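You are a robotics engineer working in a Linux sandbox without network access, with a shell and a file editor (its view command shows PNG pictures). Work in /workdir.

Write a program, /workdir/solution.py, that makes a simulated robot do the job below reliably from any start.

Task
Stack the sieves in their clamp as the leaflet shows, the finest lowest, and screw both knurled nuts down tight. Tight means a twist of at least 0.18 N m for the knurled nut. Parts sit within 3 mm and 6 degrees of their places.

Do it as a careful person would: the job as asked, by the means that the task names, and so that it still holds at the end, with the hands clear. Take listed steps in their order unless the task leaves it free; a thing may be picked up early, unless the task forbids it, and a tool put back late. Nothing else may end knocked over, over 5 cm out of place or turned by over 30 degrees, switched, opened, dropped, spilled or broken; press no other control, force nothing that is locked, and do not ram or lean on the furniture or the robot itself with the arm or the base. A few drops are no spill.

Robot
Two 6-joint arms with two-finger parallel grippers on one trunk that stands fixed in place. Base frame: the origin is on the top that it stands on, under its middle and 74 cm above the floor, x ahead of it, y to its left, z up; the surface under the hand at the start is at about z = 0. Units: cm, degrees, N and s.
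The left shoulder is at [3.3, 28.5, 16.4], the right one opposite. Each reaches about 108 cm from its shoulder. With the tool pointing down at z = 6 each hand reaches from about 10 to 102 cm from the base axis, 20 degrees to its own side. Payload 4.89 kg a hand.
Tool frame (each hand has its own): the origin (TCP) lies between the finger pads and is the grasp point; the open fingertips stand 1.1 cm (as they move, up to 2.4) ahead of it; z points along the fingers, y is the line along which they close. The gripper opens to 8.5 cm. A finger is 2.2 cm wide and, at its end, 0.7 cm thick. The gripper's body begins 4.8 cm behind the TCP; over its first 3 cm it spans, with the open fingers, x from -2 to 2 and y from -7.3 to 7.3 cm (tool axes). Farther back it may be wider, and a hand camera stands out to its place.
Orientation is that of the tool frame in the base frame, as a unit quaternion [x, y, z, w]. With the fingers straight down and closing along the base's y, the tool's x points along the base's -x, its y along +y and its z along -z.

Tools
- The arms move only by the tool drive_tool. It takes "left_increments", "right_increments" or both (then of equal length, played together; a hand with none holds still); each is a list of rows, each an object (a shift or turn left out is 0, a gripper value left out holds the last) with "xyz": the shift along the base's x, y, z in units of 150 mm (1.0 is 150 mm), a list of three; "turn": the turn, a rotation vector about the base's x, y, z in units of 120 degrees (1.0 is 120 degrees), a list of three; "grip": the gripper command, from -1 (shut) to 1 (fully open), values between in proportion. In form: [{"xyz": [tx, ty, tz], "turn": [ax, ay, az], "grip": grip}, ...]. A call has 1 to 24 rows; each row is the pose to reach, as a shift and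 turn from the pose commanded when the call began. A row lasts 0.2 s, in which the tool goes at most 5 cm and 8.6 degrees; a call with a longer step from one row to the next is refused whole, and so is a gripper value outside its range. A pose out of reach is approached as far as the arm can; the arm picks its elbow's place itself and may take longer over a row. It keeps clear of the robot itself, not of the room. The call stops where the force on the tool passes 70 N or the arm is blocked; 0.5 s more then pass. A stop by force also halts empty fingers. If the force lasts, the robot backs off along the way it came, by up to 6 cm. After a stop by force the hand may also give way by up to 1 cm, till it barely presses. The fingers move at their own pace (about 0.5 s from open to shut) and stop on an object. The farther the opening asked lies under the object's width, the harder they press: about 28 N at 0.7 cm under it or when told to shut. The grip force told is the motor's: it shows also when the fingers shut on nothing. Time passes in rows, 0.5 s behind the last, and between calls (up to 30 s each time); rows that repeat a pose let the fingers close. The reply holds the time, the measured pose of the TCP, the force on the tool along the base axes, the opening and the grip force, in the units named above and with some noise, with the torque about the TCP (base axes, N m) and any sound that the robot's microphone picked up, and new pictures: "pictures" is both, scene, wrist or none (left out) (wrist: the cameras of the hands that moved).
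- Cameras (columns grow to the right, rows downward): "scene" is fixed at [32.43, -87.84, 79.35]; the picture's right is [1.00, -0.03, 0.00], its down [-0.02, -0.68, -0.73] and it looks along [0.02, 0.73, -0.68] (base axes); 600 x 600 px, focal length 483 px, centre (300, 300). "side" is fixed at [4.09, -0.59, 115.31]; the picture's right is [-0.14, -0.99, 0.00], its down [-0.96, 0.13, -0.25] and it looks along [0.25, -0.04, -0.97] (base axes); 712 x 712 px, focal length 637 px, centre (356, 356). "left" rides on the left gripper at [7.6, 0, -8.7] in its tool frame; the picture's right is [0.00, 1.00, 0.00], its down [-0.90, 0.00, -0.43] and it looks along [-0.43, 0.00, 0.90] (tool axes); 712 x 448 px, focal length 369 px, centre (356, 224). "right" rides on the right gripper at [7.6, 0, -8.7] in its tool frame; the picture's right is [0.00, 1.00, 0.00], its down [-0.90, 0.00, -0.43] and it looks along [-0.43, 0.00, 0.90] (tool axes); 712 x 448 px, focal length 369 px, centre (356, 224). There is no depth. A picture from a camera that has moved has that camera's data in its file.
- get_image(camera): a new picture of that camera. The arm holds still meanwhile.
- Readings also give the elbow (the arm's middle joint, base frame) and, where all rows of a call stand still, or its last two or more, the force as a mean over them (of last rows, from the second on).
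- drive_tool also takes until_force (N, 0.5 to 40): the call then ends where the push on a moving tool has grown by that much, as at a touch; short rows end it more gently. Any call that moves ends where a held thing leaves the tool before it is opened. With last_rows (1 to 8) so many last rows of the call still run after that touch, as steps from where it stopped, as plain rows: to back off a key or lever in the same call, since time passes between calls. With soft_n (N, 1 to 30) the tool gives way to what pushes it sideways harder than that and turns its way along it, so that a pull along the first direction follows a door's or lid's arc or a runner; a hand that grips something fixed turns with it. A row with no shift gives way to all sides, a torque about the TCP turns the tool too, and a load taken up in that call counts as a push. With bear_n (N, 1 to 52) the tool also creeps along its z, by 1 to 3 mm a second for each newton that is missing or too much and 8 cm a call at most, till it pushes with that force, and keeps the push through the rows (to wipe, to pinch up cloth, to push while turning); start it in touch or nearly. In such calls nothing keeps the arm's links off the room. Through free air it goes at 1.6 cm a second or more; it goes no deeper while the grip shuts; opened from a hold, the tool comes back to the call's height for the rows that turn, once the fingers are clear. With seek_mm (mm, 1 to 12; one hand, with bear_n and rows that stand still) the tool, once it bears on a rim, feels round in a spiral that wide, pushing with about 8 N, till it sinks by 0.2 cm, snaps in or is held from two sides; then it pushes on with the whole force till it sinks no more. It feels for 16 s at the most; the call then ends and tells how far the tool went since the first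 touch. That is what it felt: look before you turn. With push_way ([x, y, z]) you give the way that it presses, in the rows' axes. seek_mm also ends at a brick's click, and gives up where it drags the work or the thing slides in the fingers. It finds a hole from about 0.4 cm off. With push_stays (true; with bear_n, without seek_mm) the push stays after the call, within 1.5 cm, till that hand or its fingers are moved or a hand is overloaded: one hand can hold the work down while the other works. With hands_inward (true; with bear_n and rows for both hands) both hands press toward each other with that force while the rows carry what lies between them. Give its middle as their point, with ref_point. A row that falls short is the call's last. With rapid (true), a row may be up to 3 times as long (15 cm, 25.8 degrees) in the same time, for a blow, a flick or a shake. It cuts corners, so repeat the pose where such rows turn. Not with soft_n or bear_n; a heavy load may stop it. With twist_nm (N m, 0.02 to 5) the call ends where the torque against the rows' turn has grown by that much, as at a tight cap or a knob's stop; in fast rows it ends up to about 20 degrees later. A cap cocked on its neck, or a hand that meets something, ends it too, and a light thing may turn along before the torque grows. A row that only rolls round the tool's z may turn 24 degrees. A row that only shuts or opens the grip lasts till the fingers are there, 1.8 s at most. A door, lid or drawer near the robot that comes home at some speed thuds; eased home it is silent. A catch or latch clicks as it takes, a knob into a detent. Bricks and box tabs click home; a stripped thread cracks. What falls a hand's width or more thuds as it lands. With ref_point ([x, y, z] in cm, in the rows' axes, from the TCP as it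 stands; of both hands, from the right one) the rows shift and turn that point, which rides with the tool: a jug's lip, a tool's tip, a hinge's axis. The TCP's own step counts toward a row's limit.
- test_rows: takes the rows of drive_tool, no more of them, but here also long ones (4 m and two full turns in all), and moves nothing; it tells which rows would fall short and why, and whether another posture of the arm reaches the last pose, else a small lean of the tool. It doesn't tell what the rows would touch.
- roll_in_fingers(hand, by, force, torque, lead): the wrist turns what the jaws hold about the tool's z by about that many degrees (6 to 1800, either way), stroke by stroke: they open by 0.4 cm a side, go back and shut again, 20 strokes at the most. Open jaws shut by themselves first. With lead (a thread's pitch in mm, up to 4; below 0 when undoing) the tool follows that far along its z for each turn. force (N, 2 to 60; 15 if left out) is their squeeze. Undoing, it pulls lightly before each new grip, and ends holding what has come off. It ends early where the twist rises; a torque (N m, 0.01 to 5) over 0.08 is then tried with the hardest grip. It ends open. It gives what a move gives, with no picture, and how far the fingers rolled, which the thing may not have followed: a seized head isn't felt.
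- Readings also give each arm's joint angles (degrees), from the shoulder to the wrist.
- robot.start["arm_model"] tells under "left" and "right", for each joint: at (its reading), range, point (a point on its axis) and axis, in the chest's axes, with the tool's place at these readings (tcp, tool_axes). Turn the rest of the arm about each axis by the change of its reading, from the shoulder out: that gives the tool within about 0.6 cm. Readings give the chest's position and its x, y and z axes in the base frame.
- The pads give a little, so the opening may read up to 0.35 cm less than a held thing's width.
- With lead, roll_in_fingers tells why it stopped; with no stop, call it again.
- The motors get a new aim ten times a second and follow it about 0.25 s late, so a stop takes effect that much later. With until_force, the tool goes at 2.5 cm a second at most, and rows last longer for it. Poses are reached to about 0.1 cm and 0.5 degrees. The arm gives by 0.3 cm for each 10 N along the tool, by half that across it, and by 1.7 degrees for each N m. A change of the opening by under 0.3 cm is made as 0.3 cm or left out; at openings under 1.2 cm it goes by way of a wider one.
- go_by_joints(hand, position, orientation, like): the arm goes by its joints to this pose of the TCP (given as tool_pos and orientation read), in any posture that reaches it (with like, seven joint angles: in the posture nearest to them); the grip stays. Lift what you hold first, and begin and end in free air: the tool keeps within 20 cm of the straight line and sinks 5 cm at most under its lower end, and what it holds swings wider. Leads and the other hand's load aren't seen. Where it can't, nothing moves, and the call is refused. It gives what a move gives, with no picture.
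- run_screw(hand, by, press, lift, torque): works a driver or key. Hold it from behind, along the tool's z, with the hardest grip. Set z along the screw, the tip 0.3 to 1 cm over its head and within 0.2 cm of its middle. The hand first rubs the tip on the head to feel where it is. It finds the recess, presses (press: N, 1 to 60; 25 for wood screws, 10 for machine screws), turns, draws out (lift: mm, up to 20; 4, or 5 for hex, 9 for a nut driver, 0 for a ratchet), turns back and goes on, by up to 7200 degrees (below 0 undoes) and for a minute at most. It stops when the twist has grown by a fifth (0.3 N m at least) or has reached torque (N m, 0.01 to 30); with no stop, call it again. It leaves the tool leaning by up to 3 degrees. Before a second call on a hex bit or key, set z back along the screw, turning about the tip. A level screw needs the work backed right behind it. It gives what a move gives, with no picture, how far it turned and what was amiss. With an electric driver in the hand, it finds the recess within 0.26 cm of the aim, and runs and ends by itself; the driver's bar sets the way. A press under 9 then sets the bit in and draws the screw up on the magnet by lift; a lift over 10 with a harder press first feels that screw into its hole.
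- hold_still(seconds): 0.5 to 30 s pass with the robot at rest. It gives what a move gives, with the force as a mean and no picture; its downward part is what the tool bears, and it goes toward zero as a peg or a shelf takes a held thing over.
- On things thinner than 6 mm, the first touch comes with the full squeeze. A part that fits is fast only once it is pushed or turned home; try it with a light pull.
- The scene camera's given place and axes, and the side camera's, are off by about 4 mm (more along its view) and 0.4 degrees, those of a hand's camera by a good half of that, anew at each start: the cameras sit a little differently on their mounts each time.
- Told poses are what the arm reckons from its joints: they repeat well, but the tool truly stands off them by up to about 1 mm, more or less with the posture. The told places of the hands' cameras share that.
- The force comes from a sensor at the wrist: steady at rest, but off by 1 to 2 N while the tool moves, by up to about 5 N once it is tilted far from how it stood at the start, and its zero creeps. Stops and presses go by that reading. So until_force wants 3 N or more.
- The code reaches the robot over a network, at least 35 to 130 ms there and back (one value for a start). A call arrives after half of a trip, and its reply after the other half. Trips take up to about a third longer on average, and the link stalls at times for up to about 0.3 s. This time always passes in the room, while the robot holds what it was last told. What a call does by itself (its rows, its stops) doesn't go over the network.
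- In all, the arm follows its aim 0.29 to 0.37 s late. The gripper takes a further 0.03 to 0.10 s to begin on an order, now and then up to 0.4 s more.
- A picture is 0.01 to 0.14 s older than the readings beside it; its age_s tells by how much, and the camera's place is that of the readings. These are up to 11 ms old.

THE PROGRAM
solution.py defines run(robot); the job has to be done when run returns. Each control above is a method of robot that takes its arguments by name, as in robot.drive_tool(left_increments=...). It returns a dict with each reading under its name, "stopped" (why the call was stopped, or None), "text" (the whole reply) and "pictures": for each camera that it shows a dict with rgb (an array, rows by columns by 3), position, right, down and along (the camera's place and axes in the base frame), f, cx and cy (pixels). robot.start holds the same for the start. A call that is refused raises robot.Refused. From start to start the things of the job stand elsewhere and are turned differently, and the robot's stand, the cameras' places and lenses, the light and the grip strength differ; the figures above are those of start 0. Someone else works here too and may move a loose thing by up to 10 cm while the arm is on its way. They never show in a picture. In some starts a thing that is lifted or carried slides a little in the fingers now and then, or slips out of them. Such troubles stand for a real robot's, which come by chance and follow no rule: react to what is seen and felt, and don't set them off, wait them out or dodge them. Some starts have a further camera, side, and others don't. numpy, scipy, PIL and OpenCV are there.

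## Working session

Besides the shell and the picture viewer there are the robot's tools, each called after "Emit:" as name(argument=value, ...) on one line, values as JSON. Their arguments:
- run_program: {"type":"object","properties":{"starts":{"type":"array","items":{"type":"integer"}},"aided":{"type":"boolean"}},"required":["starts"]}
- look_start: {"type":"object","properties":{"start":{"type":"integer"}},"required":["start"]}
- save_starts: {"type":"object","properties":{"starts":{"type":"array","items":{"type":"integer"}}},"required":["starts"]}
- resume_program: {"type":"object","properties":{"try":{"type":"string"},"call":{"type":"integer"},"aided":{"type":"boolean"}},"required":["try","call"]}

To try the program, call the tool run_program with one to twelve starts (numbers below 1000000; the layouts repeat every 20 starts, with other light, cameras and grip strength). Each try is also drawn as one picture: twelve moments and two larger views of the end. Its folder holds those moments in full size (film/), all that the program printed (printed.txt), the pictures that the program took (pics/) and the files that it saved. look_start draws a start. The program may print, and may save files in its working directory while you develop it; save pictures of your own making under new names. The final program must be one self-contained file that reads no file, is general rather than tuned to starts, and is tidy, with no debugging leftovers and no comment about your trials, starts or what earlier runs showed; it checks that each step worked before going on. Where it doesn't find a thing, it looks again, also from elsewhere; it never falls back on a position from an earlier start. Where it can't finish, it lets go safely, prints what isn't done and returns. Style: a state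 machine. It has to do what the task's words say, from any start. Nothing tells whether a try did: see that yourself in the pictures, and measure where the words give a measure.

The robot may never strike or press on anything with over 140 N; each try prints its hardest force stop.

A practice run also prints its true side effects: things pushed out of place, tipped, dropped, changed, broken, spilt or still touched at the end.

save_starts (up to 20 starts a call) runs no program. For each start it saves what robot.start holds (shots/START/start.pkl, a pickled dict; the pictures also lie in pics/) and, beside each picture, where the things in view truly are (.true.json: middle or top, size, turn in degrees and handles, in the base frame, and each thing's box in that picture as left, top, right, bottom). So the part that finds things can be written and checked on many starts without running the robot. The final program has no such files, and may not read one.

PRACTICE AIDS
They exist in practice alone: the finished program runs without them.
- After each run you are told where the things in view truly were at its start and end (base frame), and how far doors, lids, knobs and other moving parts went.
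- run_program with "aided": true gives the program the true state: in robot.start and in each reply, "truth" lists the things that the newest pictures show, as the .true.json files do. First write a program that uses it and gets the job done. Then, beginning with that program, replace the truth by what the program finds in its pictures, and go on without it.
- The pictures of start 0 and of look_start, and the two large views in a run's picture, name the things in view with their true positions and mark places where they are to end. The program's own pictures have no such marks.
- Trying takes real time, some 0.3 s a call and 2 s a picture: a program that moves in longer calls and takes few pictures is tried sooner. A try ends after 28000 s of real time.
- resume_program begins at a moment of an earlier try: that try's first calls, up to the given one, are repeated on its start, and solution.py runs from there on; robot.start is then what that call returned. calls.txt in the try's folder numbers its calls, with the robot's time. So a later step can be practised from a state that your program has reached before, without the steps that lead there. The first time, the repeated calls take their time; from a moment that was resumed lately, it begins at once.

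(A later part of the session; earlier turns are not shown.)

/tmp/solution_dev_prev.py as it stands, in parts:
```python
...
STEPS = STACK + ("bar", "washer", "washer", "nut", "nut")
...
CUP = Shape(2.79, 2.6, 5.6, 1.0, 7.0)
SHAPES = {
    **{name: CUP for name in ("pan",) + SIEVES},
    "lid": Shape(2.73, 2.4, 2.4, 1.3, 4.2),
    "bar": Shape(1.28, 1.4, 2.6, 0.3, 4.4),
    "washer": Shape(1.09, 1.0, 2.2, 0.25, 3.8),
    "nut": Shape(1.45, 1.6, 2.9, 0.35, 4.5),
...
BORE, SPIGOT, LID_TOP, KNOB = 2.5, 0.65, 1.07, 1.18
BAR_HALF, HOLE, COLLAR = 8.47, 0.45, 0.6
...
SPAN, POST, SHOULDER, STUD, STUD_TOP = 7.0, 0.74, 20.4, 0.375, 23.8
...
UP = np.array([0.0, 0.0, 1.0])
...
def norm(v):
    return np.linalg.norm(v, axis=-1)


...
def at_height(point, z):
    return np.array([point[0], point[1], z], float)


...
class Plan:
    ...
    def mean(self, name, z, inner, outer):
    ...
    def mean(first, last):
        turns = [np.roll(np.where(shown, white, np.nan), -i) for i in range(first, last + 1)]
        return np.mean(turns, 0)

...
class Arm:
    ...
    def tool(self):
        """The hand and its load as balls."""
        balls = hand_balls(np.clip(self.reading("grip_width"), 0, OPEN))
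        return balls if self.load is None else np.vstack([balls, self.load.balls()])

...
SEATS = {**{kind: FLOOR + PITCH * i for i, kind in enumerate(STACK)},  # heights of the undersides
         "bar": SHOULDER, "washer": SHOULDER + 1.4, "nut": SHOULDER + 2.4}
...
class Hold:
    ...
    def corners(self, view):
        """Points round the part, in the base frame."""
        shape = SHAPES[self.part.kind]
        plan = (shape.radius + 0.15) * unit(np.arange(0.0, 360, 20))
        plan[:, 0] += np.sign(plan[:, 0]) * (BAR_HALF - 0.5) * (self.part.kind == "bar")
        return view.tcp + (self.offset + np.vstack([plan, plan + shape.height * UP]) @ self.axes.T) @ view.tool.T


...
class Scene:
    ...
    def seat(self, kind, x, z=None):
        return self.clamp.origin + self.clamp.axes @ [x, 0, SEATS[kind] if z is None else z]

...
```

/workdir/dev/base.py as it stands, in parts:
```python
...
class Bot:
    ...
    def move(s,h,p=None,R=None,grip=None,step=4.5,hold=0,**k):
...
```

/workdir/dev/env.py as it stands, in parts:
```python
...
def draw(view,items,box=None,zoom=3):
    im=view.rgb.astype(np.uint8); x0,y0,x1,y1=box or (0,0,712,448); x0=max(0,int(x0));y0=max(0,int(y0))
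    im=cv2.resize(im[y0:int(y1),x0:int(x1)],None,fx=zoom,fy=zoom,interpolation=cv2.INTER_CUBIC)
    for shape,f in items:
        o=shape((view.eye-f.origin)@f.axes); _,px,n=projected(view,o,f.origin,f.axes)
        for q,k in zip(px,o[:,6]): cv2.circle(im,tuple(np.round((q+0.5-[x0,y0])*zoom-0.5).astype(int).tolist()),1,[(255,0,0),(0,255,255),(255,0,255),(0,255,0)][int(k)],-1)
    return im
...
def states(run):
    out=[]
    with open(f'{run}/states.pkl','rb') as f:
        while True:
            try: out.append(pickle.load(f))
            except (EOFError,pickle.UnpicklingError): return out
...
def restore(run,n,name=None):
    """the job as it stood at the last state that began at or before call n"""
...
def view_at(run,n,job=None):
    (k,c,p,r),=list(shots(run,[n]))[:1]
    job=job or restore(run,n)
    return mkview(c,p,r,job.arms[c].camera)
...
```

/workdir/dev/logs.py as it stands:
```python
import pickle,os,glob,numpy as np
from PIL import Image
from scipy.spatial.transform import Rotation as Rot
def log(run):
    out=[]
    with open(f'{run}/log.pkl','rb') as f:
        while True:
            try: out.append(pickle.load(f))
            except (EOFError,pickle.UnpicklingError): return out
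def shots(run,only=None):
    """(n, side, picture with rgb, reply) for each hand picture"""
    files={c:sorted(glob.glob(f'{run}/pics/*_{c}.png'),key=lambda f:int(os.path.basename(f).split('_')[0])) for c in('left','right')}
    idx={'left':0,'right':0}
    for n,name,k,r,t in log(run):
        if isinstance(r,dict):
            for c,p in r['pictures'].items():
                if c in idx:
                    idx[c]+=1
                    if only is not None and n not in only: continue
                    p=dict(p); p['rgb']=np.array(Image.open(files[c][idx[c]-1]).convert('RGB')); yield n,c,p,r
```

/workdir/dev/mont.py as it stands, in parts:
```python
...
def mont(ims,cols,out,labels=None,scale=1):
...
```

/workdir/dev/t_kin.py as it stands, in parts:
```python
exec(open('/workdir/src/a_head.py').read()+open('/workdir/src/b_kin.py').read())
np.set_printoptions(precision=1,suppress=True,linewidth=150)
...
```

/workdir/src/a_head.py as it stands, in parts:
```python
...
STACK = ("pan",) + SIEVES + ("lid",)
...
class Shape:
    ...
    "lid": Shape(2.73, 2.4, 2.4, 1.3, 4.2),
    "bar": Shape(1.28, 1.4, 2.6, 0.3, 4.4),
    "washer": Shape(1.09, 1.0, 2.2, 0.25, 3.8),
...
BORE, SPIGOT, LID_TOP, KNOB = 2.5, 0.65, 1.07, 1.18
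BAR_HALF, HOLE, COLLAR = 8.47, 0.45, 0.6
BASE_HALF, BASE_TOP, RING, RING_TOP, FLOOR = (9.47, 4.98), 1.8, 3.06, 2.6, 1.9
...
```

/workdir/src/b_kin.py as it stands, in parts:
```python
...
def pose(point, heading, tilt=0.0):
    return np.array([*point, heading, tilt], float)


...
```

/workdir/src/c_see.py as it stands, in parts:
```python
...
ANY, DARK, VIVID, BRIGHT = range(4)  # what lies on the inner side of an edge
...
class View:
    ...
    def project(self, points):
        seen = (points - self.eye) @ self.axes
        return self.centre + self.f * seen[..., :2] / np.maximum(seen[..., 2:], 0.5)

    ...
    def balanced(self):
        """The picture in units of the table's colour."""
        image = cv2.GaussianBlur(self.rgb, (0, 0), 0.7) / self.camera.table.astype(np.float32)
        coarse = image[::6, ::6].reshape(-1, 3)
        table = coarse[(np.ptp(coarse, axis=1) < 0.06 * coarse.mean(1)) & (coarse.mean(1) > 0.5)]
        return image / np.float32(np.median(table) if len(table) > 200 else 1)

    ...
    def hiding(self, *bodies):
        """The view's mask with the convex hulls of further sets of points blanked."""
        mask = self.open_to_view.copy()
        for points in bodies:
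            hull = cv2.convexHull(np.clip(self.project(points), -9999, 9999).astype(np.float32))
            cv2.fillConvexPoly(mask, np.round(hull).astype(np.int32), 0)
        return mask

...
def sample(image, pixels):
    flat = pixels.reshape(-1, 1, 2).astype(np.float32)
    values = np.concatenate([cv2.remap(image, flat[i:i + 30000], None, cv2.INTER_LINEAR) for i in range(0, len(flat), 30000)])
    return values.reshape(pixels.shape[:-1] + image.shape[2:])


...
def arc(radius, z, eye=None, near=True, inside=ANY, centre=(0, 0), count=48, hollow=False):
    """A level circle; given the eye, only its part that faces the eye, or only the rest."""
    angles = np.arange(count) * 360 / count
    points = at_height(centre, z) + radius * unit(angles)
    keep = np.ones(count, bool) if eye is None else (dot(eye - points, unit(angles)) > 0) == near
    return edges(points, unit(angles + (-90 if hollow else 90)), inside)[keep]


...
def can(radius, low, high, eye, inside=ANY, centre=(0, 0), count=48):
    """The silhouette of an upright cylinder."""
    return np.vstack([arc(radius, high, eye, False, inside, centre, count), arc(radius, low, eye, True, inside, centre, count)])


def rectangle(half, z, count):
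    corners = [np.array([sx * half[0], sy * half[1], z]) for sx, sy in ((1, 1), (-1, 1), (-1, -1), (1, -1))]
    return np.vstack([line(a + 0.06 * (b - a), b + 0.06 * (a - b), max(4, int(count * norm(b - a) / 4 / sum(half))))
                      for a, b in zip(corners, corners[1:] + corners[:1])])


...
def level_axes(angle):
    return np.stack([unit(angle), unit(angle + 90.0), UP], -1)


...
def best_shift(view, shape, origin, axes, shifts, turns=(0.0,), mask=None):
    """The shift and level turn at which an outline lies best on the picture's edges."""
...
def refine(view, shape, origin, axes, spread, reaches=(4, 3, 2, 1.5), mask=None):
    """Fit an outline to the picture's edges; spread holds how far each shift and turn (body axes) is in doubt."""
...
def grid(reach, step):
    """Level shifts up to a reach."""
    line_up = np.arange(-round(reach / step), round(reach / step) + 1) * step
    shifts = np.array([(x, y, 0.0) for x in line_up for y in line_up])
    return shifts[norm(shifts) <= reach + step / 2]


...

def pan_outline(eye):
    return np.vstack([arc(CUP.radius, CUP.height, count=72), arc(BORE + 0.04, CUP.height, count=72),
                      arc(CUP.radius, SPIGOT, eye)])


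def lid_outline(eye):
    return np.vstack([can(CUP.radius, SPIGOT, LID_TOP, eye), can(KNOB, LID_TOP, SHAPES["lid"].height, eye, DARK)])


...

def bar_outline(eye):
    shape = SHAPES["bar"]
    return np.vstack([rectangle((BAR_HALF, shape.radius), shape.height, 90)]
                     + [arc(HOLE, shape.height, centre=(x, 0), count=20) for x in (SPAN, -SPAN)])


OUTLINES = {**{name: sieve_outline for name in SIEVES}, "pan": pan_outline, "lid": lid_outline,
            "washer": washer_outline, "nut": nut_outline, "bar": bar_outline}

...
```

View /workdir/pics/m.png

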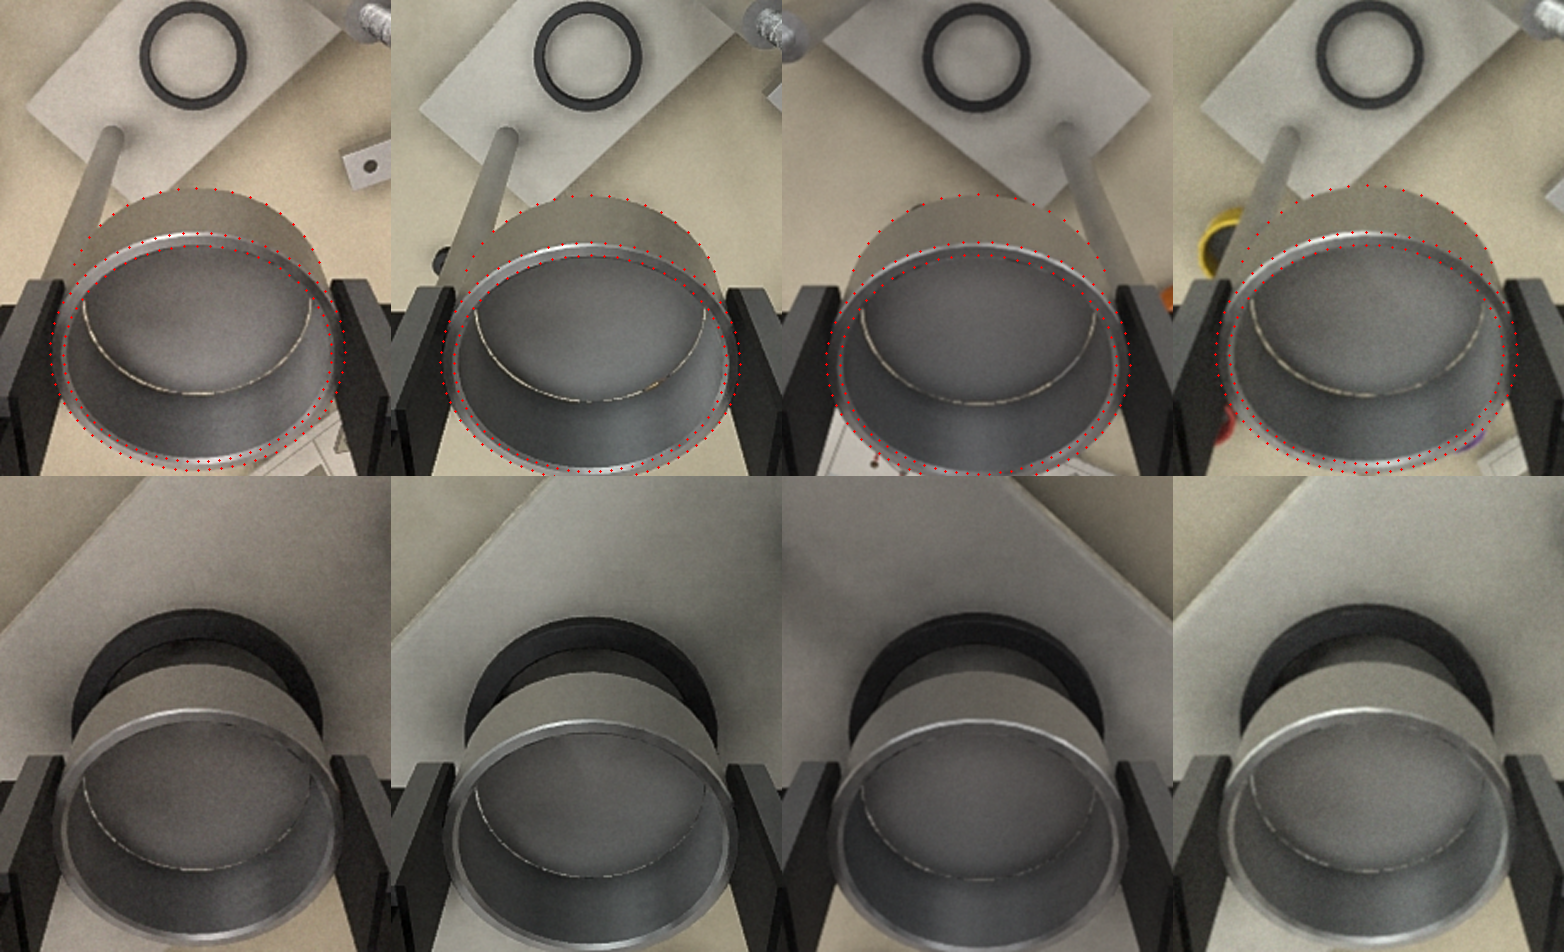

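```bash
cd /workdir && cat > dev/t_pan.py <<'E'
exec(open('dev/env.py').read())
RUNS=[r for r in sorted(glob.glob('runs/009_*')+glob.glob('runs/011_*')) if os.path.exists(r+'/states.pkl')]
def heldviews(kinds,runs=RUNS):
    for run in runs:
        S=states(run); L={x[0]:x for x in log(run)}
        for i,s in enumerate(S):
            if s[1] in('lower','thread') and STEPS[len(s[2]['placed'])] in kinds:
                job=restore(run,s[0],s[1]); g=[x for x in S[:i] if x[1]=='carry'][-1][0]-1
                for n in [g,s[0]]+[s[0]+1]*(s[1]=='lower'):
                    if n in L and isinstance(L[n][3],dict) and L[n][3]['pictures']: yield run,n,job,view_at(run,n,job),L[n][3]
if __name__=='__main__':
  out=[]
  for kind,top in (('pan',2.6),('lid',1.07)):
    acc=[]; prof=[]
    for run,n,job,v,r in heldviews([kind]):
        h=job.move.arm.load; o=v.tcp+v.tool@h.offset; ax=v.tool@h.axes
        if abs(h.offset[2]-(2.99 if kind=='pan' else 3.66))>0.05: continue
        A,B=np.meshgrid(np.arange(-4.6,3.3,0.0125),np.arange(-3.3,3.3,0.0125),indexing='ij')
        px=v.project(o+np.dstack([A,B,0*A+top])@ax.T); im=sample(v.balanced.mean(-1),px); g=np.hypot(*np.gradient(cv2.GaussianBlur(im,(0,0),1.0)))
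        acc.append(np.dstack([im,g/(g+0.004)]))
    M=np.mean(acc,0); print(kind,len(acc))
    for k in (0,1):
        I=M[...,k]; out.append(((I-I.min())/(I.max()-I.min())*255).astype(np.uint8))
    col=np.gradient(cv2.GaussianBlur(M[...,0],(0,0),1)[:,254:275].mean(1))
    print([(round(-4.6+0.0125*i,2),round(float(col[i]*100),2)) for i in range(1,len(col)-1) if abs(col[i])>abs(col[i-1]) and abs(col[i])>abs(col[i+1]) and abs(col[i])>0.002])
    row=np.gradient(cv2.GaussianBlur(M[...,0],(0,0),1)[358:378].mean(0))
    print([(round(-3.3+0.0125*i,2),round(float(row[i]*100),2)) for i in range(1,len(row)-1) if abs(row[i])>abs(row[i-1]) and abs(row[i])>abs(row[i+1]) and abs(row[i])>0.002])
  Image.fromarray(np.hstack(out)).resize((1584,474)).save('pics/m.png')
E
python dev/t_pan.py
```

```text
pan 48
[(-4.57, -1.25), (-4.4, -0.35), (-4.34, -0.33), (-4.17, -0.38), (-3.81, -0.24), (-3.64, 1.89), (-2.8, 4.5), (-2.71, -6.37), (-2.56, -1.01), (-2.49, 0.46), (-2.21, 0.26), (-2.01, 0.23), (0.46, -0.65), (0.75, -0.89), (0.95, 0.44), (2.44, 3.42), (2.63, -1.29), (2.83, 0.99)]
[(-3.27, -0.54), (-2.76, 0.91), (-2.59, 3.26), (-2.46, -2.79), (-1.81, -0.21), (-1.64, 0.76), (-1.45, -0.23), (-1.25, 0.53), (-1.14, 0.53), (-1.02, 0.44), (-0.79, 0.31), (-0.62, 0.24), (0.85, -0.21), (1.19, -0.41), (1.29, -0.44), (1.65, -0.29), (1.86, 0.37), (1.98, 0.29), (2.08, 0.31), (2.39, -0.34), (2.49, 2.44), (2.6, -4.3), (2.76, -1.35)]
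lid 21
[(-4.54, -0.33), (-4.46, 0.29), (-4.25, -0.47), (-4.15, -0.26), (-4.06, 0.38), (-3.91, 0.3), (-3.79, -0.54), (-3.67, -0.75), (-3.57, -0.71), (-3.42, -0.61), (-3.35, -0.39), (-3.16, -0.49), (-2.95, 5.73), (-2.81, 5.01), (-2.7, -5.79), (-2.5, -0.3), (-2.4, -0.33), (-2.2, -0.33), (-2.05, -0.34), (-1.72, -0.5), (-1.36, -0.56), (-1.17, -2.62), (-0.34, 1.55), (-0.19, -1.54), (2.35, 6.99), (2.75, 1.09), (3.0, 0.24), (3.05, 0.25), (3.1, 0.23)]
[(-3.11, -0.46), (-3.07, -0.45), (-2.96, -0.41), (-2.77, -4.58), (-2.62, -3.01), (-2.12, 4.55), (-1.51, -4.19), (-1.32, -1.29), (-1.2, -0.88), (-0.87, 0.88), (-0.55, -0.32), (0.85, -0.48), (1.19, 1.33), (1.35, 0.74), (1.53, 3.83), (2.13, -4.14), (2.64, 2.42), (2.75, 4.06), (3.01, 0.2)]
```

View /workdir/pics/m.png

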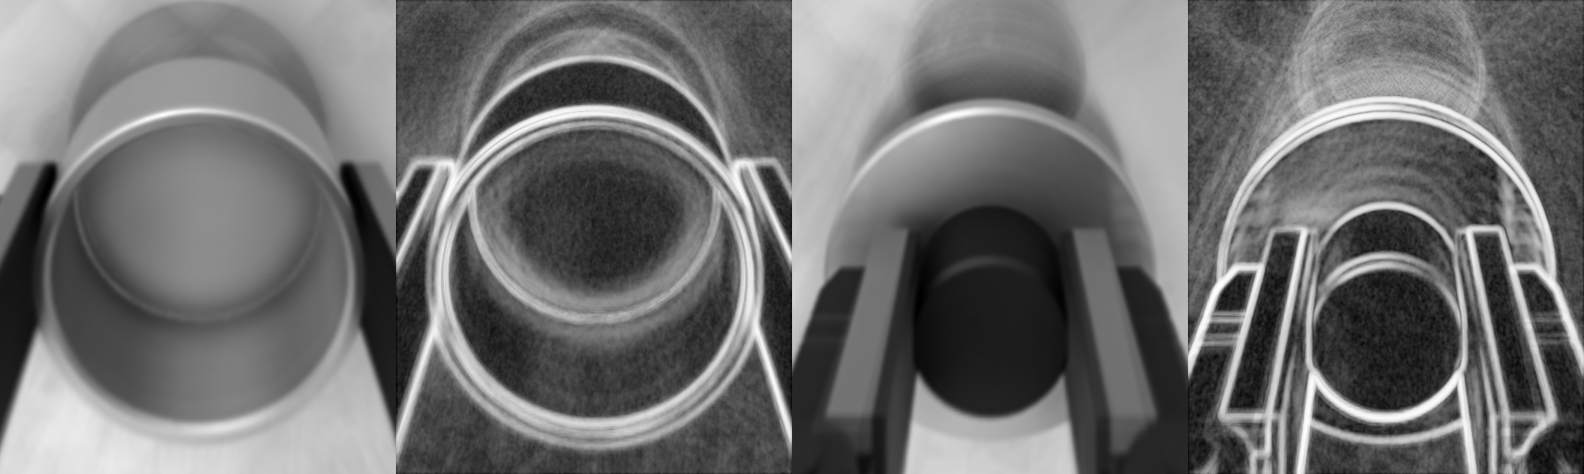

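```bash
cd /workdir && cat > dev/t_hold2.py <<'E'
__name__='x'; exec(open('dev/t_pan.py').read())
def pan2(eye):
    return np.vstack([can(CUP.radius, SPIGOT, CUP.height, eye, count=60),
                      arc(2.71, CUP.height, 0.6*eye, True, DARK, count=60), arc(2.46, CUP.height, 0.6*eye, False, DARK, count=60),
                      arc(2.61, CUP.height, 9*eye, False, BRIGHT, count=60)])
def bar2(eye):
    shape = SHAPES["bar"]
    return np.vstack([rectangle((BAR_HALF, shape.radius), shape.height, 60)]
                     + [arc(HOLE, shape.height, centre=(x, 0), count=32) for x in (SPAN, -SPAN)])
O={**OUTLINES,'pan':pan2,'bar':bar2}
def measure(view,outline,origin,axes):
    fits=[refine(view,outline,origin,axes,(0.03,0.03,0.03,0,0.1,0),(2,1.5))]
    fits.append(refine(view,outline,*best_shift(view,outline,origin,axes,np.arange(-1.2,0.8,0.04)[:,None]*UP),(0.03,0.03,0.3,0,0.1,0),(2,1.5)))
    shifts = grid(1.2, 0.1) @ np.array([axes[:, 0], axes[:, 2], axes[:, 1]])
    st=[best_shift(view, outline, origin, axes @ Rotation.from_euler("y", pitch, degrees=True).as_matrix(), shifts) for pitch in (0, -8, 8)]
    fits.append(max((refine(view, outline, *s, (0.2, 0.05, 0.5, 0, 3, 0),(3,2,1.5)) for s in st), key=lambda f: f.found))
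    return fits
for kind in sys.argv[1:]:
  base=None
  for run,n,job,v,r in heldviews([kind]):
    h=job.move.arm.load; T=[t for t in r['truth'] if key(t['name'])==kind]
    if not T: continue
    t=min(T,key=lambda t:norm(t['centre']-v.tcp)); to=np.array(t['centre'])-SHAPES[kind].height/2*UP
    if to[2]<0.2:
        g=refine(v,O[kind],*best_shift(v,O[kind],at_height(v.tcp,0),level_axes(job.move.pick[3]),grid(0.3,0.05)),(0.2,0.2,0,0,0,0),(2,1.5))
        base=((g.origin-v.tcp)@v.tool,v.tool.T@g.axes,(to-v.tcp)@v.tool)
    o,ax=v.tcp+v.tool@base[0],v.tool@base[1]; true=(to-v.tcp)@v.tool-base[2]
    print(run[-2:],n,'true',true[[0,2]],*[f'| {((f.origin-o)@v.tool)[[0,2]]} p{np.degrees(np.arcsin(f.axes[2,0])):.1f} {f.found:.2f}' for f in measure(v,O[kind],o,ax)])
E
python dev/t_hold2.py pan bar
```

```text
t0 12 true [0. 0.] | [ 0.   -0.01] p0.0 0.86 | [ 0.01 -0.01] p0.0 0.87 | [-0.01 -0.01] p0.4 0.87
t0 14 true [-0.03 -0.06] | [-0. -0.] p0.3 0.88 | [ 0.   -0.01] p0.3 0.88 | [-0.03  0.02] p0.8 0.88
t0 15 true [-0.06  0.  ] | [ 0.01 -0.01] p-0.2 0.87 | [ 0.02 -0.02] p-0.2 0.87 | [ 0.01 -0.02] p-0.0 0.87
t2 11 true [0. 0.] | [ 0.   -0.01] p0.0 0.48 | [ 0.03 -0.11] p0.0 0.74 | [ 0.04 -0.12] p0.7 0.88
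t2 13 true [-0.   -0.01] | [ 0.   -0.01] p0.3 0.44 | [ 0.04 -0.12] p0.3 0.73 | [ 0.03 -0.12] p1.0 0.87
t2 14 true [-0.02  0.02] | [ 0. -0.] p-0.1 0.45 | [ 0.05 -0.12] p-0.1 0.78 | [ 0.05 -0.14] p0.4 0.84
t3 11 true [0. 0.] | [ 0.01 -0.02] p0.0 0.82 | [ 0.02 -0.03] p0.0 0.82 | [ 0.03 -0.04] p0.0 0.82
t3 13 true [ 0.   -0.03] | [ 0.01 -0.02] p-0.3 0.84 | [ 0.01 -0.03] p-0.3 0.84 | [ 0.   -0.02] p-0.2 0.84
t3 14 true [-0.02  0.03] | [-0.02 -0.01] p0.1 0.77 | [-0.02 -0.02] p0.1 0.77 | [ 0.01 -0.04] p-0.5 0.78
t4 12 true [0. 0.] | [ 0. -0.] p0.0 0.82 | [ 0.   -0.01] p0.0 0.83 | [-0. -0.] p0.2 0.82
t4 14 true [-0.06 -0.02] | [-0. -0.] p0.2 0.85 | [ 0.   -0.01] p0.2 0.85 | [-0.01  0.  ] p0.5 0.83
t4 15 true [-0.01  0.04] | [ 0.01 -0.01] p0.1 0.90 | [ 0.01 -0.01] p0.1 0.90 | [ 0.01 -0.02] p0.2 0.91
40 35 true [0. 0.] | [ 0.01 -0.01] p0.0 0.74 | [ 0.01 -0.02] p0.0 0.74 | [-0.01 -0.  ] p0.5 0.74
40 38 true [0.02 0.02] | [-0.   -0.01] p0.5 0.83 | [-0.   -0.01] p0.5 0.84 | [-0.03  0.01] p1.0 0.82
40 39 true [-0.04  0.01] | [ 0.01 -0.02] p-0.2 0.85 | [ 0.02 -0.02] p-0.2 0.85 | [ 0.01 -0.02] p-0.0 0.85
41 19 true [0. 0.] | [-0.02  0.02] p-0.0 0.79 | [-0.03  0.04] p-0.0 0.78 | [-0.06  0.07] p0.2 0.76
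41 22 true [ 0.13 -0.06] | [-0.01  0.03] p0.0 0.81 | [-0.03  0.04] p0.0 0.84 | [-0.06  0.07] p0.2 0.84
41 23 true [ 0.08 -0.05] | [-0.02  0.03] p0.0 0.87 | [-0.03  0.04] p0.0 0.87 | [-0.04  0.06] p0.1 0.87
42 17 true [0. 0.] | [ 0.01 -0.04] p0.0 0.87 | [ 0.03 -0.06] p0.0 0.89 | [ 0.02 -0.07] p0.4 0.89
42 22 true [-0.02  0.02] | [ 0.   -0.03] p0.1 0.80 | [ 0.01 -0.05] p0.1 0.80 | [-0.   -0.04] p0.6 0.80
42 23 true [0.01 0.  ] | [ 0.02 -0.04] p0.2 0.87 | [ 0.03 -0.06] p0.1 0.87 | [ 0.04 -0.07] p0.2 0.87
45 19 true [0. 0.] | [-0.01  0.01] p-0.0 0.83 | [-0.01  0.01] p-0.0 0.83 | [-0.02  0.02] p0.0 0.83
45 22 true [0.01 0.01] | [-0.01  0.01] p0.2 0.81 | [-0.01  0.02] p0.2 0.81 | [-0.03  0.03] p0.4 0.81
45 23 true [-0.   -0.02] | [-0.    0.01] p0.0 0.86 | [-0.    0.01] p0.0 0.85 | [-0.01  0.01] p0.1 0.85
46 17 true [0. 0.] | [ 0.   -0.01] p0.0 0.88 | [ 0.01 -0.02] p0.0 0.88 | [-0.   -0.01] p0.2 0.88
46 20 true [ 0.06 -0.  ] | [ 0.   -0.01] p0.0 0.82 | [ 0.01 -0.01] p0.0 0.82 | [-0.   -0.01] p0.2 0.84
46 21 true [0.04 0.01] | [ 0.01 -0.01] p0.0 0.88 | [ 0.01 -0.02] p0.0 0.88 | [ 0.01 -0.02] p0.0 0.88
47 17 true [0. 0.] | [ 0.01 -0.03] p0.0 0.86 | [ 0.03 -0.05] p0.0 0.86 | [ 0.02 -0.06] p0.3 0.86
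47 20 true [0.05 0.02] | [ 0.01 -0.03] p-0.1 0.88 | [ 0.02 -0.05] p-0.1 0.89 | [ 0.01 -0.05] p0.2 0.88
47 21 true [ 0.04 -0.02] | [ 0.02 -0.03] p0.4 0.92 | [ 0.04 -0.06] p0.4 0.93 | [ 0.04 -0.07] p0.5 0.93
48 17 true [0. 0.] | [ 0.01 -0.03] p0.0 0.79 | [ 0.03 -0.05] p0.0 0.79 | [ 0.02 -0.05] p0.4 0.80
48 20 true [-0.11  0.41] | [0.01 0.  ] p0.3 0.26 | [-0.    0.44] p0.2 0.88 | [0.03 0.4 ] p-0.4 0.88
48 21 true [-0.04  0.44] | [0.01 0.  ] p-0.4 0.13 | [0.   0.43] p-0.4 0.81 | [0.06 0.38] p-1.3 0.82
48 37 true [0. 0.] | [ 0.01 -0.02] p0.0 0.75 | [ 0.03 -0.07] p0.0 0.88 | [ 0.04 -0.08] p0.2 0.88
48 40 true [-0.12 -0.04] | [ 0.01 -0.04] p0.2 0.91 | [ 0.03 -0.07] p0.1 0.96 | [ 0.02 -0.07] p0.4 0.96
48 41 true [-0.02 -0.03] | [ 0.01 -0.03] p0.2 0.83 | [ 0.04 -0.08] p0.2 0.88 | [ 0.04 -0.09] p0.3 0.88
49 17 true [0. 0.] | [ 0.   -0.01] p0.0 0.90 | [ 0.01 -0.01] p0.0 0.90 | [-0.   -0.01] p0.2 0.90
49 20 true [0.05 0.05] | [ 0.   -0.01] p0.1 0.83 | [ 0.01 -0.01] p0.1 0.83 | [-0.01 -0.  ] p0.3 0.82
49 21 true [0.   0.04] | [ 0.01 -0.01] p0.0 0.92 | [ 0.01 -0.02] p-0.0 0.92 | [ 0.02 -0.03] p-0.1 0.92
50 19 true [0. 0.] | [ 0.01 -0.02] p0.0 0.87 | [ 0.02 -0.02] p0.0 0.87 | [ 0.01 -0.02] p0.4 0.87
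50 22 true [ 0.06 -0.03] | [ 0.   -0.01] p0.0 0.77 | [ 0.01 -0.02] p0.0 0.78 | [-0.01 -0.01] p0.5 0.78
50 23 true [0.03 0.02] | [ 0.02 -0.02] p0.0 0.85 | [ 0.03 -0.03] p0.0 0.85 | [ 0.02 -0.04] p0.3 0.85
51 19 true [0. 0.] | [ 0.01 -0.01] p0.0 0.78 | [ 0.01 -0.01] p0.0 0.78 | [ 0.   -0.01] p0.2 0.78
51 22 true [ 0.09 -0.02] | [-0.   -0.01] p0.3 0.77 | [ 0.   -0.01] p0.3 0.77 | [-0.02  0.01] p0.8 0.80
51 23 true [-0.01  0.04] | [ 0.01 -0.01] p-0.4 0.86 | [ 0.02 -0.02] p-0.4 0.86 | [ 0.01 -0.02] p-0.2 0.86
52 19 true [0. 0.] | [ 0.01 -0.01] p0.0 0.84 | [ 0.01 -0.02] p0.0 0.85 | [-0.   -0.01] p0.5 0.85
52 22 true [-0.06  0.01] | [ 0.01 -0.01] p-0.1 0.76 | [ 0.01 -0.01] p-0.1 0.77 | [-0.01 -0.  ] p0.3 0.78
52 23 true [ 0.01 -0.03] | [ 0.02 -0.02] p0.3 0.88 | [ 0.02 -0.03] p0.3 0.88 | [ 0.01 -0.03] p0.6 0.88
53 19 true [0. 0.] | [ 0.01 -0.01] p0.0 0.89 | [ 0.02 -0.03] p0.0 0.90 | [ 0.01 -0.03] p0.2 0.90
53 22 true [-0.07 -0.05] | [ 0.   -0.01] p-0.0 0.75 | [ 0.01 -0.02] p-0.0 0.76 | [-0.01 -0.01] p0.4 0.76
53 23 true [ 0.01 -0.02] | [ 0.02 -0.02] p-0.0 0.86 | [ 0.03 -0.04] p-0.0 0.86 | [ 0.04 -0.05] p-0.0 0.86
t2 165 true [0. 0.] | [ 0. -0.] p0.0 0.63 | [ 0.01 -0.01] p0.0 0.62 | [ 0.26 -0.15] p0.5 0.74
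t2 167 true [-0.02 -0.07] | [ 0.01 -0.  ] p0.3 0.46 | [ 0. -0.] p0.3 0.46 | [ 0.3  -0.27] p-0.3 0.81
t3 154 true [0. 0.] | [-0.   -0.02] p-0.0 0.70 | [-0.   -0.09] p-0.0 0.83 | [ 0.01 -0.13] p-0.5 0.94
t3 156 true [-0.07 -0.09] | [-0.01 -0.02] p0.2 0.82 | [-0.01 -0.07] p0.2 0.82 | [ 0.   -0.12] p-0.3 0.88
t4 172 true [0. 0.] | [ 0.   -0.01] p-0.0 0.85 | [ 0.01 -0.01] p-0.0 0.87 | [ 0.04 -0.09] p-0.6 0.91
t4 174 true [ 0.03 -0.  ] | [-0.01  0.01] p-0.2 0.87 | [-0.01  0.01] p-0.2 0.87 | [ 0.02 -0.07] p-0.7 0.81
40 224 true [0. 0.] | [ 0.01 -0.01] p0.0 0.72 | [ 0.01 -0.02] p-0.0 0.75 | [ 0.07 -0.16] p-1.0 0.92
40 227 true [0.02 0.04] | [-0.  0.] p0.0 0.75 | [-0.  0.] p0.0 0.75 | [ 0.03 -0.1 ] p-0.7 0.85
42 200 true [0. 0.] | [ 0.   -0.03] p0.0 0.78 | [ 0.02 -0.09] p-0.0 0.83 | [ 0.06 -0.22] p-0.9 0.92
42 203 true [-0.05  0.  ] | [-0.01 -0.03] p0.4 0.82 | [ 0.   -0.07] p0.4 0.86 | [ 0.1  -0.18] p-0.0 0.86
45 206 true [0. 0.] | [0. 0.] p-0.0 0.75 | [ 0. -0.] p-0.0 0.75 | [ 0.01 -0.09] p-0.8 0.81
45 209 true [-0.04  0.05] | [0.01 0.  ] p0.2 0.76 | [0.01 0.  ] p0.2 0.76 | [ 0.02 -0.07] p-0.5 0.73
48 208 true [0. 0.] | [ 0.   -0.02] p0.0 0.74 | [ 0.01 -0.07] p0.0 0.80 | [ 0.11 -0.21] p-0.7 0.96
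48 211 true [-0.02 -0.04] | [-0.   -0.02] p0.3 0.83 | [ 0.01 -0.06] p0.2 0.82 | [ 0.1  -0.18] p-0.3 0.87
49 192 true [0. 0.] | [-0.   -0.02] p0.0 0.76 | [ 0.   -0.07] p-0.0 0.82 | [ 0.   -0.07] p-0.0 0.82
49 195 true [ 0.02 -0.01] | [-0.   -0.02] p-0.0 0.82 | [-0.   -0.06] p-0.1 0.92 | [ 0.02 -0.06] p0.1 0.95
52 206 true [0. 0.] | [-0.01 -0.04] p0.1 0.86 | [ 0.   -0.07] p0.0 0.90 | [ 0.01 -0.1 ] p-0.2 0.91
52 209 true [ 0.04 -0.01] | [-0.02 -0.04] p0.1 0.85 | [-0.   -0.07] p0.1 0.90 | [ 0.   -0.09] p-0.1 0.86
53 280 true [0. 0.] | [ 0.01 -0.  ] p0.0 0.68 | [ 0.01 -0.06] p0.0 0.65 | [-0.  -0.3] p0.2 0.94
53 283 true [-0.08  0.08] | [ 0.   -0.01] p-0.4 0.70 | [-0.   -0.07] p-0.4 0.81 | [-0.01 -0.08] p-0.3 0.78
```

```bash
cd /workdir && python - <<'E'
s=open('src/c_see.py').read()
old=s[s.index("def pan_outline"):s.index("def lid_outline")]
s=s.replace(old,'''def pan_outline(eye):
    """The silhouette, and the gleams on the rim's near outer and far inner edge."""
    return np.vstack([can(CUP.radius, SPIGOT, CUP.height, eye, count=60), arc(2.71, CUP.height, 0.6 * eye, True, DARK, count=60),
                      arc(2.46, CUP.height, 0.6 * eye, False, DARK, count=60), arc(2.61, CUP.height, 9 * eye, False, BRIGHT, count=60)])


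''')
old=s[s.index("def bar_outline"):s.index("OUTLINES = ")]
s=s.replace(old,'''def bar_outline(eye):
    """The top face; a hole counts for more, the more squarely it is seen."""
    shape = SHAPES["bar"]
    holes = [arc(HOLE + 0.02, shape.height, centre=(x, 0), count=int(40 * (eye[2] / norm(eye - (x, 0, 0))) ** 2) + 4) for x in (SPAN, -SPAN)]
    return np.vstack([rectangle((BAR_HALF, shape.radius), shape.height, 70), *holes])


''')
open('src/c_see.py','w').write(s)
s=open('src/a_head.py').read()
s=s.replace('"bar": Shape(1.28,','"bar": Shape(1.3,').replace("BAR_HALF, HOLE, COLLAR = 8.47","BAR_HALF, HOLE, COLLAR = 8.5")
open('src/a_head.py','w').write(s)
E
sed -i "s/^O={\*\*OUTLINES.*/O=OUTLINES/" dev/t_hold2.py; python dev/t_hold2.py bar | cut -c1-130
cat > dev/t_rim.py <<'E'
__name__='x'; exec(open('dev/t_pan.py').read())
R={}; ims=[]
def ring2(eye): return np.vstack([can(RING, BASE_TOP, RING_TOP, eye, DARK,count=96),arc(BORE, RING_TOP, eye, True, DARK, hollow=True)])
for run in RUNS:
    S=states(run); L={x[0]:x for x in log(run)}
    for i,s in enumerate(S[:-1]):
        n=s[0]+1
        if s[1]!='lower' or not L[n][3]['pictures'] or L[n][3]['stopped']: continue
        job=restore(run,s[0],'lower'); v=view_at(run,n,job); sc=job.scene; kind=job.move.part.kind; k=STACK.index(kind); h=job.move.arm.load
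        below=STACK[k-1] if k else 'clamp'; T=[t for t in L[n][3]['truth'] if key(t['name'])==below]; H=[t for t in L[n][3]['truth'] if key(t['name'])==kind]
        if not T or not H: continue
        ho=v.tcp+v.tool@h.offset; bias=ho-H[0]['centre']; true=at_height(np.array(T[0]['centre'])+bias,0)
        shape=OUTLINES[below] if k else ring2; guess=sc.seat(kind,0,SEATS[below] if k else 0); mask=v.hiding(h.corners(v))
        o,_=best_shift(v,shape,guess,np.eye(3),grid(0.45,0.05),mask=mask); f=refine(v,shape,o,np.eye(3),(0.2,0.2,0,0,0,0),(2,1.5),mask)
        Tm=level_axes(job.move.arm.pose()[3]); g='ring' if k==0 else 'pan' if k==1 else 'sieve'
        whole=S[i+1][2]['clamp']; w=whole['origin']+whole['axes']@[0,0,SEATS[kind]]
        R.setdefault(g,[]).append([*((f.origin-true)@Tm)[:2],*((w-true)@Tm)[:2],*((guess-true)@Tm)[:2],f.in_view,f.found])
        if len(ims)<8 and k in(0,1,4,8): ims.append(draw(v,[(shape,f)],(240,70,470,270),1.6))
for g,v in R.items():
    v=np.array(v); print(g,len(v),'mean',v.mean(0),'\n    sd',v.std(0),'\n    min',v.min(0),'\n    max',v.max(0))
mont(ims,4,'pics/m.png')
E
python dev/t_rim.py
```

```text
t2 165 true [0. 0.] | [ 0.   -0.01] p-0.0 0.72 | [ 0.01 -0.16] p0.0 0.85 | [-0.01 -0.15] p0.6 0.89
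t2 167 true [-0.02 -0.07] | [-0.01  0.  ] p0.3 0.69 | [ 0.   -0.19] p0.3 0.68 | [-0.04 -0.05] p1.5 0.82
t3 154 true [0. 0.] | [ 0. -0.] p0.0 0.88 | [ 0.   -0.09] p0.0 0.87 | [-0.01 -0.03] p0.5 0.93
t3 156 true [-0.07 -0.09] | [-0.01  0.  ] p0.2 0.78 | [ 0.01 -0.07] p0.2 0.79 | [-0.03  0.01] p0.8 0.83
t4 172 true [0. 0.] | [-0.   -0.01] p0.0 0.91 | [-0.   -0.02] p0.0 0.91 | [-0.01  0.  ] p0.2 0.91
t4 174 true [ 0.03 -0.  ] | [ 0.01 -0.01] p-0.1 0.82 | [ 0.01 -0.02] p-0.1 0.81 | [ 0.01 -0.01] p0.1 0.84
40 224 true [0. 0.] | [ 0.   -0.01] p0.0 0.92 | [ 0.   -0.04] p0.0 0.92 | [-0.   -0.03] p0.2 0.92
40 227 true [0.02 0.04] | [-0.01 -0.01] p0.0 0.90 | [-0.01 -0.03] p0.0 0.87 | [-0.01 -0.03] p-0.0 0.88
42 200 true [0. 0.] | [ 0.   -0.02] p0.0 0.90 | [ 0.01 -0.12] p0.0 0.96 | [ 0.01 -0.11] p0.1 0.96
42 203 true [-0.05  0.  ] | [-0.02 -0.01] p0.4 0.81 | [-0.02 -0.08] p0.4 0.89 | [-0.03 -0.04] p0.8 0.87
45 206 true [0. 0.] | [-0.  0.] p0.0 0.85 | [-0.    0.01] p0.0 0.88 | [-0.01  0.02] p0.2 0.83
45 209 true [-0.04  0.05] | [ 0.02 -0.01] p0.2 0.84 | [0.02 0.05] p0.2 0.73 | [ 0.03 -0.02] p0.2 0.79
48 208 true [0. 0.] | [ 0.   -0.03] p0.0 0.80 | [ 0.01 -0.11] p-0.0 0.83 | [ 0.09 -0.14] p-0.2 0.94
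48 211 true [-0.02 -0.04] | [ 0.   -0.01] p0.2 0.71 | [ 0.01 -0.05] p0.2 0.76 | [ 0.12 -0.16] p-0.2 0.78
49 192 true [0. 0.] | [0. 0.] p-0.0 0.81 | [ 0.   -0.09] p-0.0 0.82 | [-0.01 -0.03] p0.5 0.85
49 195 true [ 0.02 -0.01] | [-0.02 -0.  ] p-0.1 0.73 | [-0.01 -0.08] p-0.1 0.80 | [-0.04  0.04] p1.1 0.81
52 206 true [0. 0.] | [-0.   -0.02] p0.0 0.86 | [ 0.   -0.04] p0.0 0.89 | [-0.01 -0.01] p0.3 0.88
52 209 true [ 0.04 -0.01] | [-0.02 -0.02] p0.1 0.87 | [-0.02 -0.04] p0.1 0.86 | [-0.03  0.01] p0.5 0.85
53 280 true [0. 0.] | [ 0.   -0.01] p-0.0 0.82 | [-0.   -0.12] p0.0 0.93 | [-0.01 -0.16] p0.6 0.94
53 283 true [-0.08  0.08] | [-0.01 -0.  ] p-0.4 0.75 | [-0.01 -0.09] p-0.4 0.73 | [-0.02 -0.06] p-0.2 0.74
ring 17 mean [ 0.04 -0.   -0.03 -0.01  0.04 -0.01  0.45  0.87] 
    sd [0.04 0.05 0.06 0.05 0.09 0.07 0.03 0.07] 
    min [-0.03 -0.07 -0.13 -0.1  -0.13 -0.14  0.4   0.76] 
    max [0.12 0.13 0.13 0.09 0.18 0.1  0.51 0.98]
pan 19 mean [-0.    0.   -0.08  0.01 -0.03  0.01  0.27  0.99] 
    sd [0.04 0.05 0.08 0.06 0.13 0.07 0.01 0.02] 
    min [-0.07 -0.08 -0.23 -0.07 -0.24 -0.07  0.25  0.95] 
    max [0.06 0.09 0.09 0.19 0.22 0.21 0.28 1.  ]
sieve 80 mean [-0.04  0.   -0.01  0.    0.03  0.    0.42  0.56] 
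    sd [0.07 0.07 0.08 0.07 0.09 0.07 0.04 0.24] 
    min [-0.29 -0.14 -0.22 -0.17 -0.24 -0.19  0.33  0.2 ] 
    max [0.07 0.15 0.16 0.15 0.19 0.14 0.5  0.98]
```

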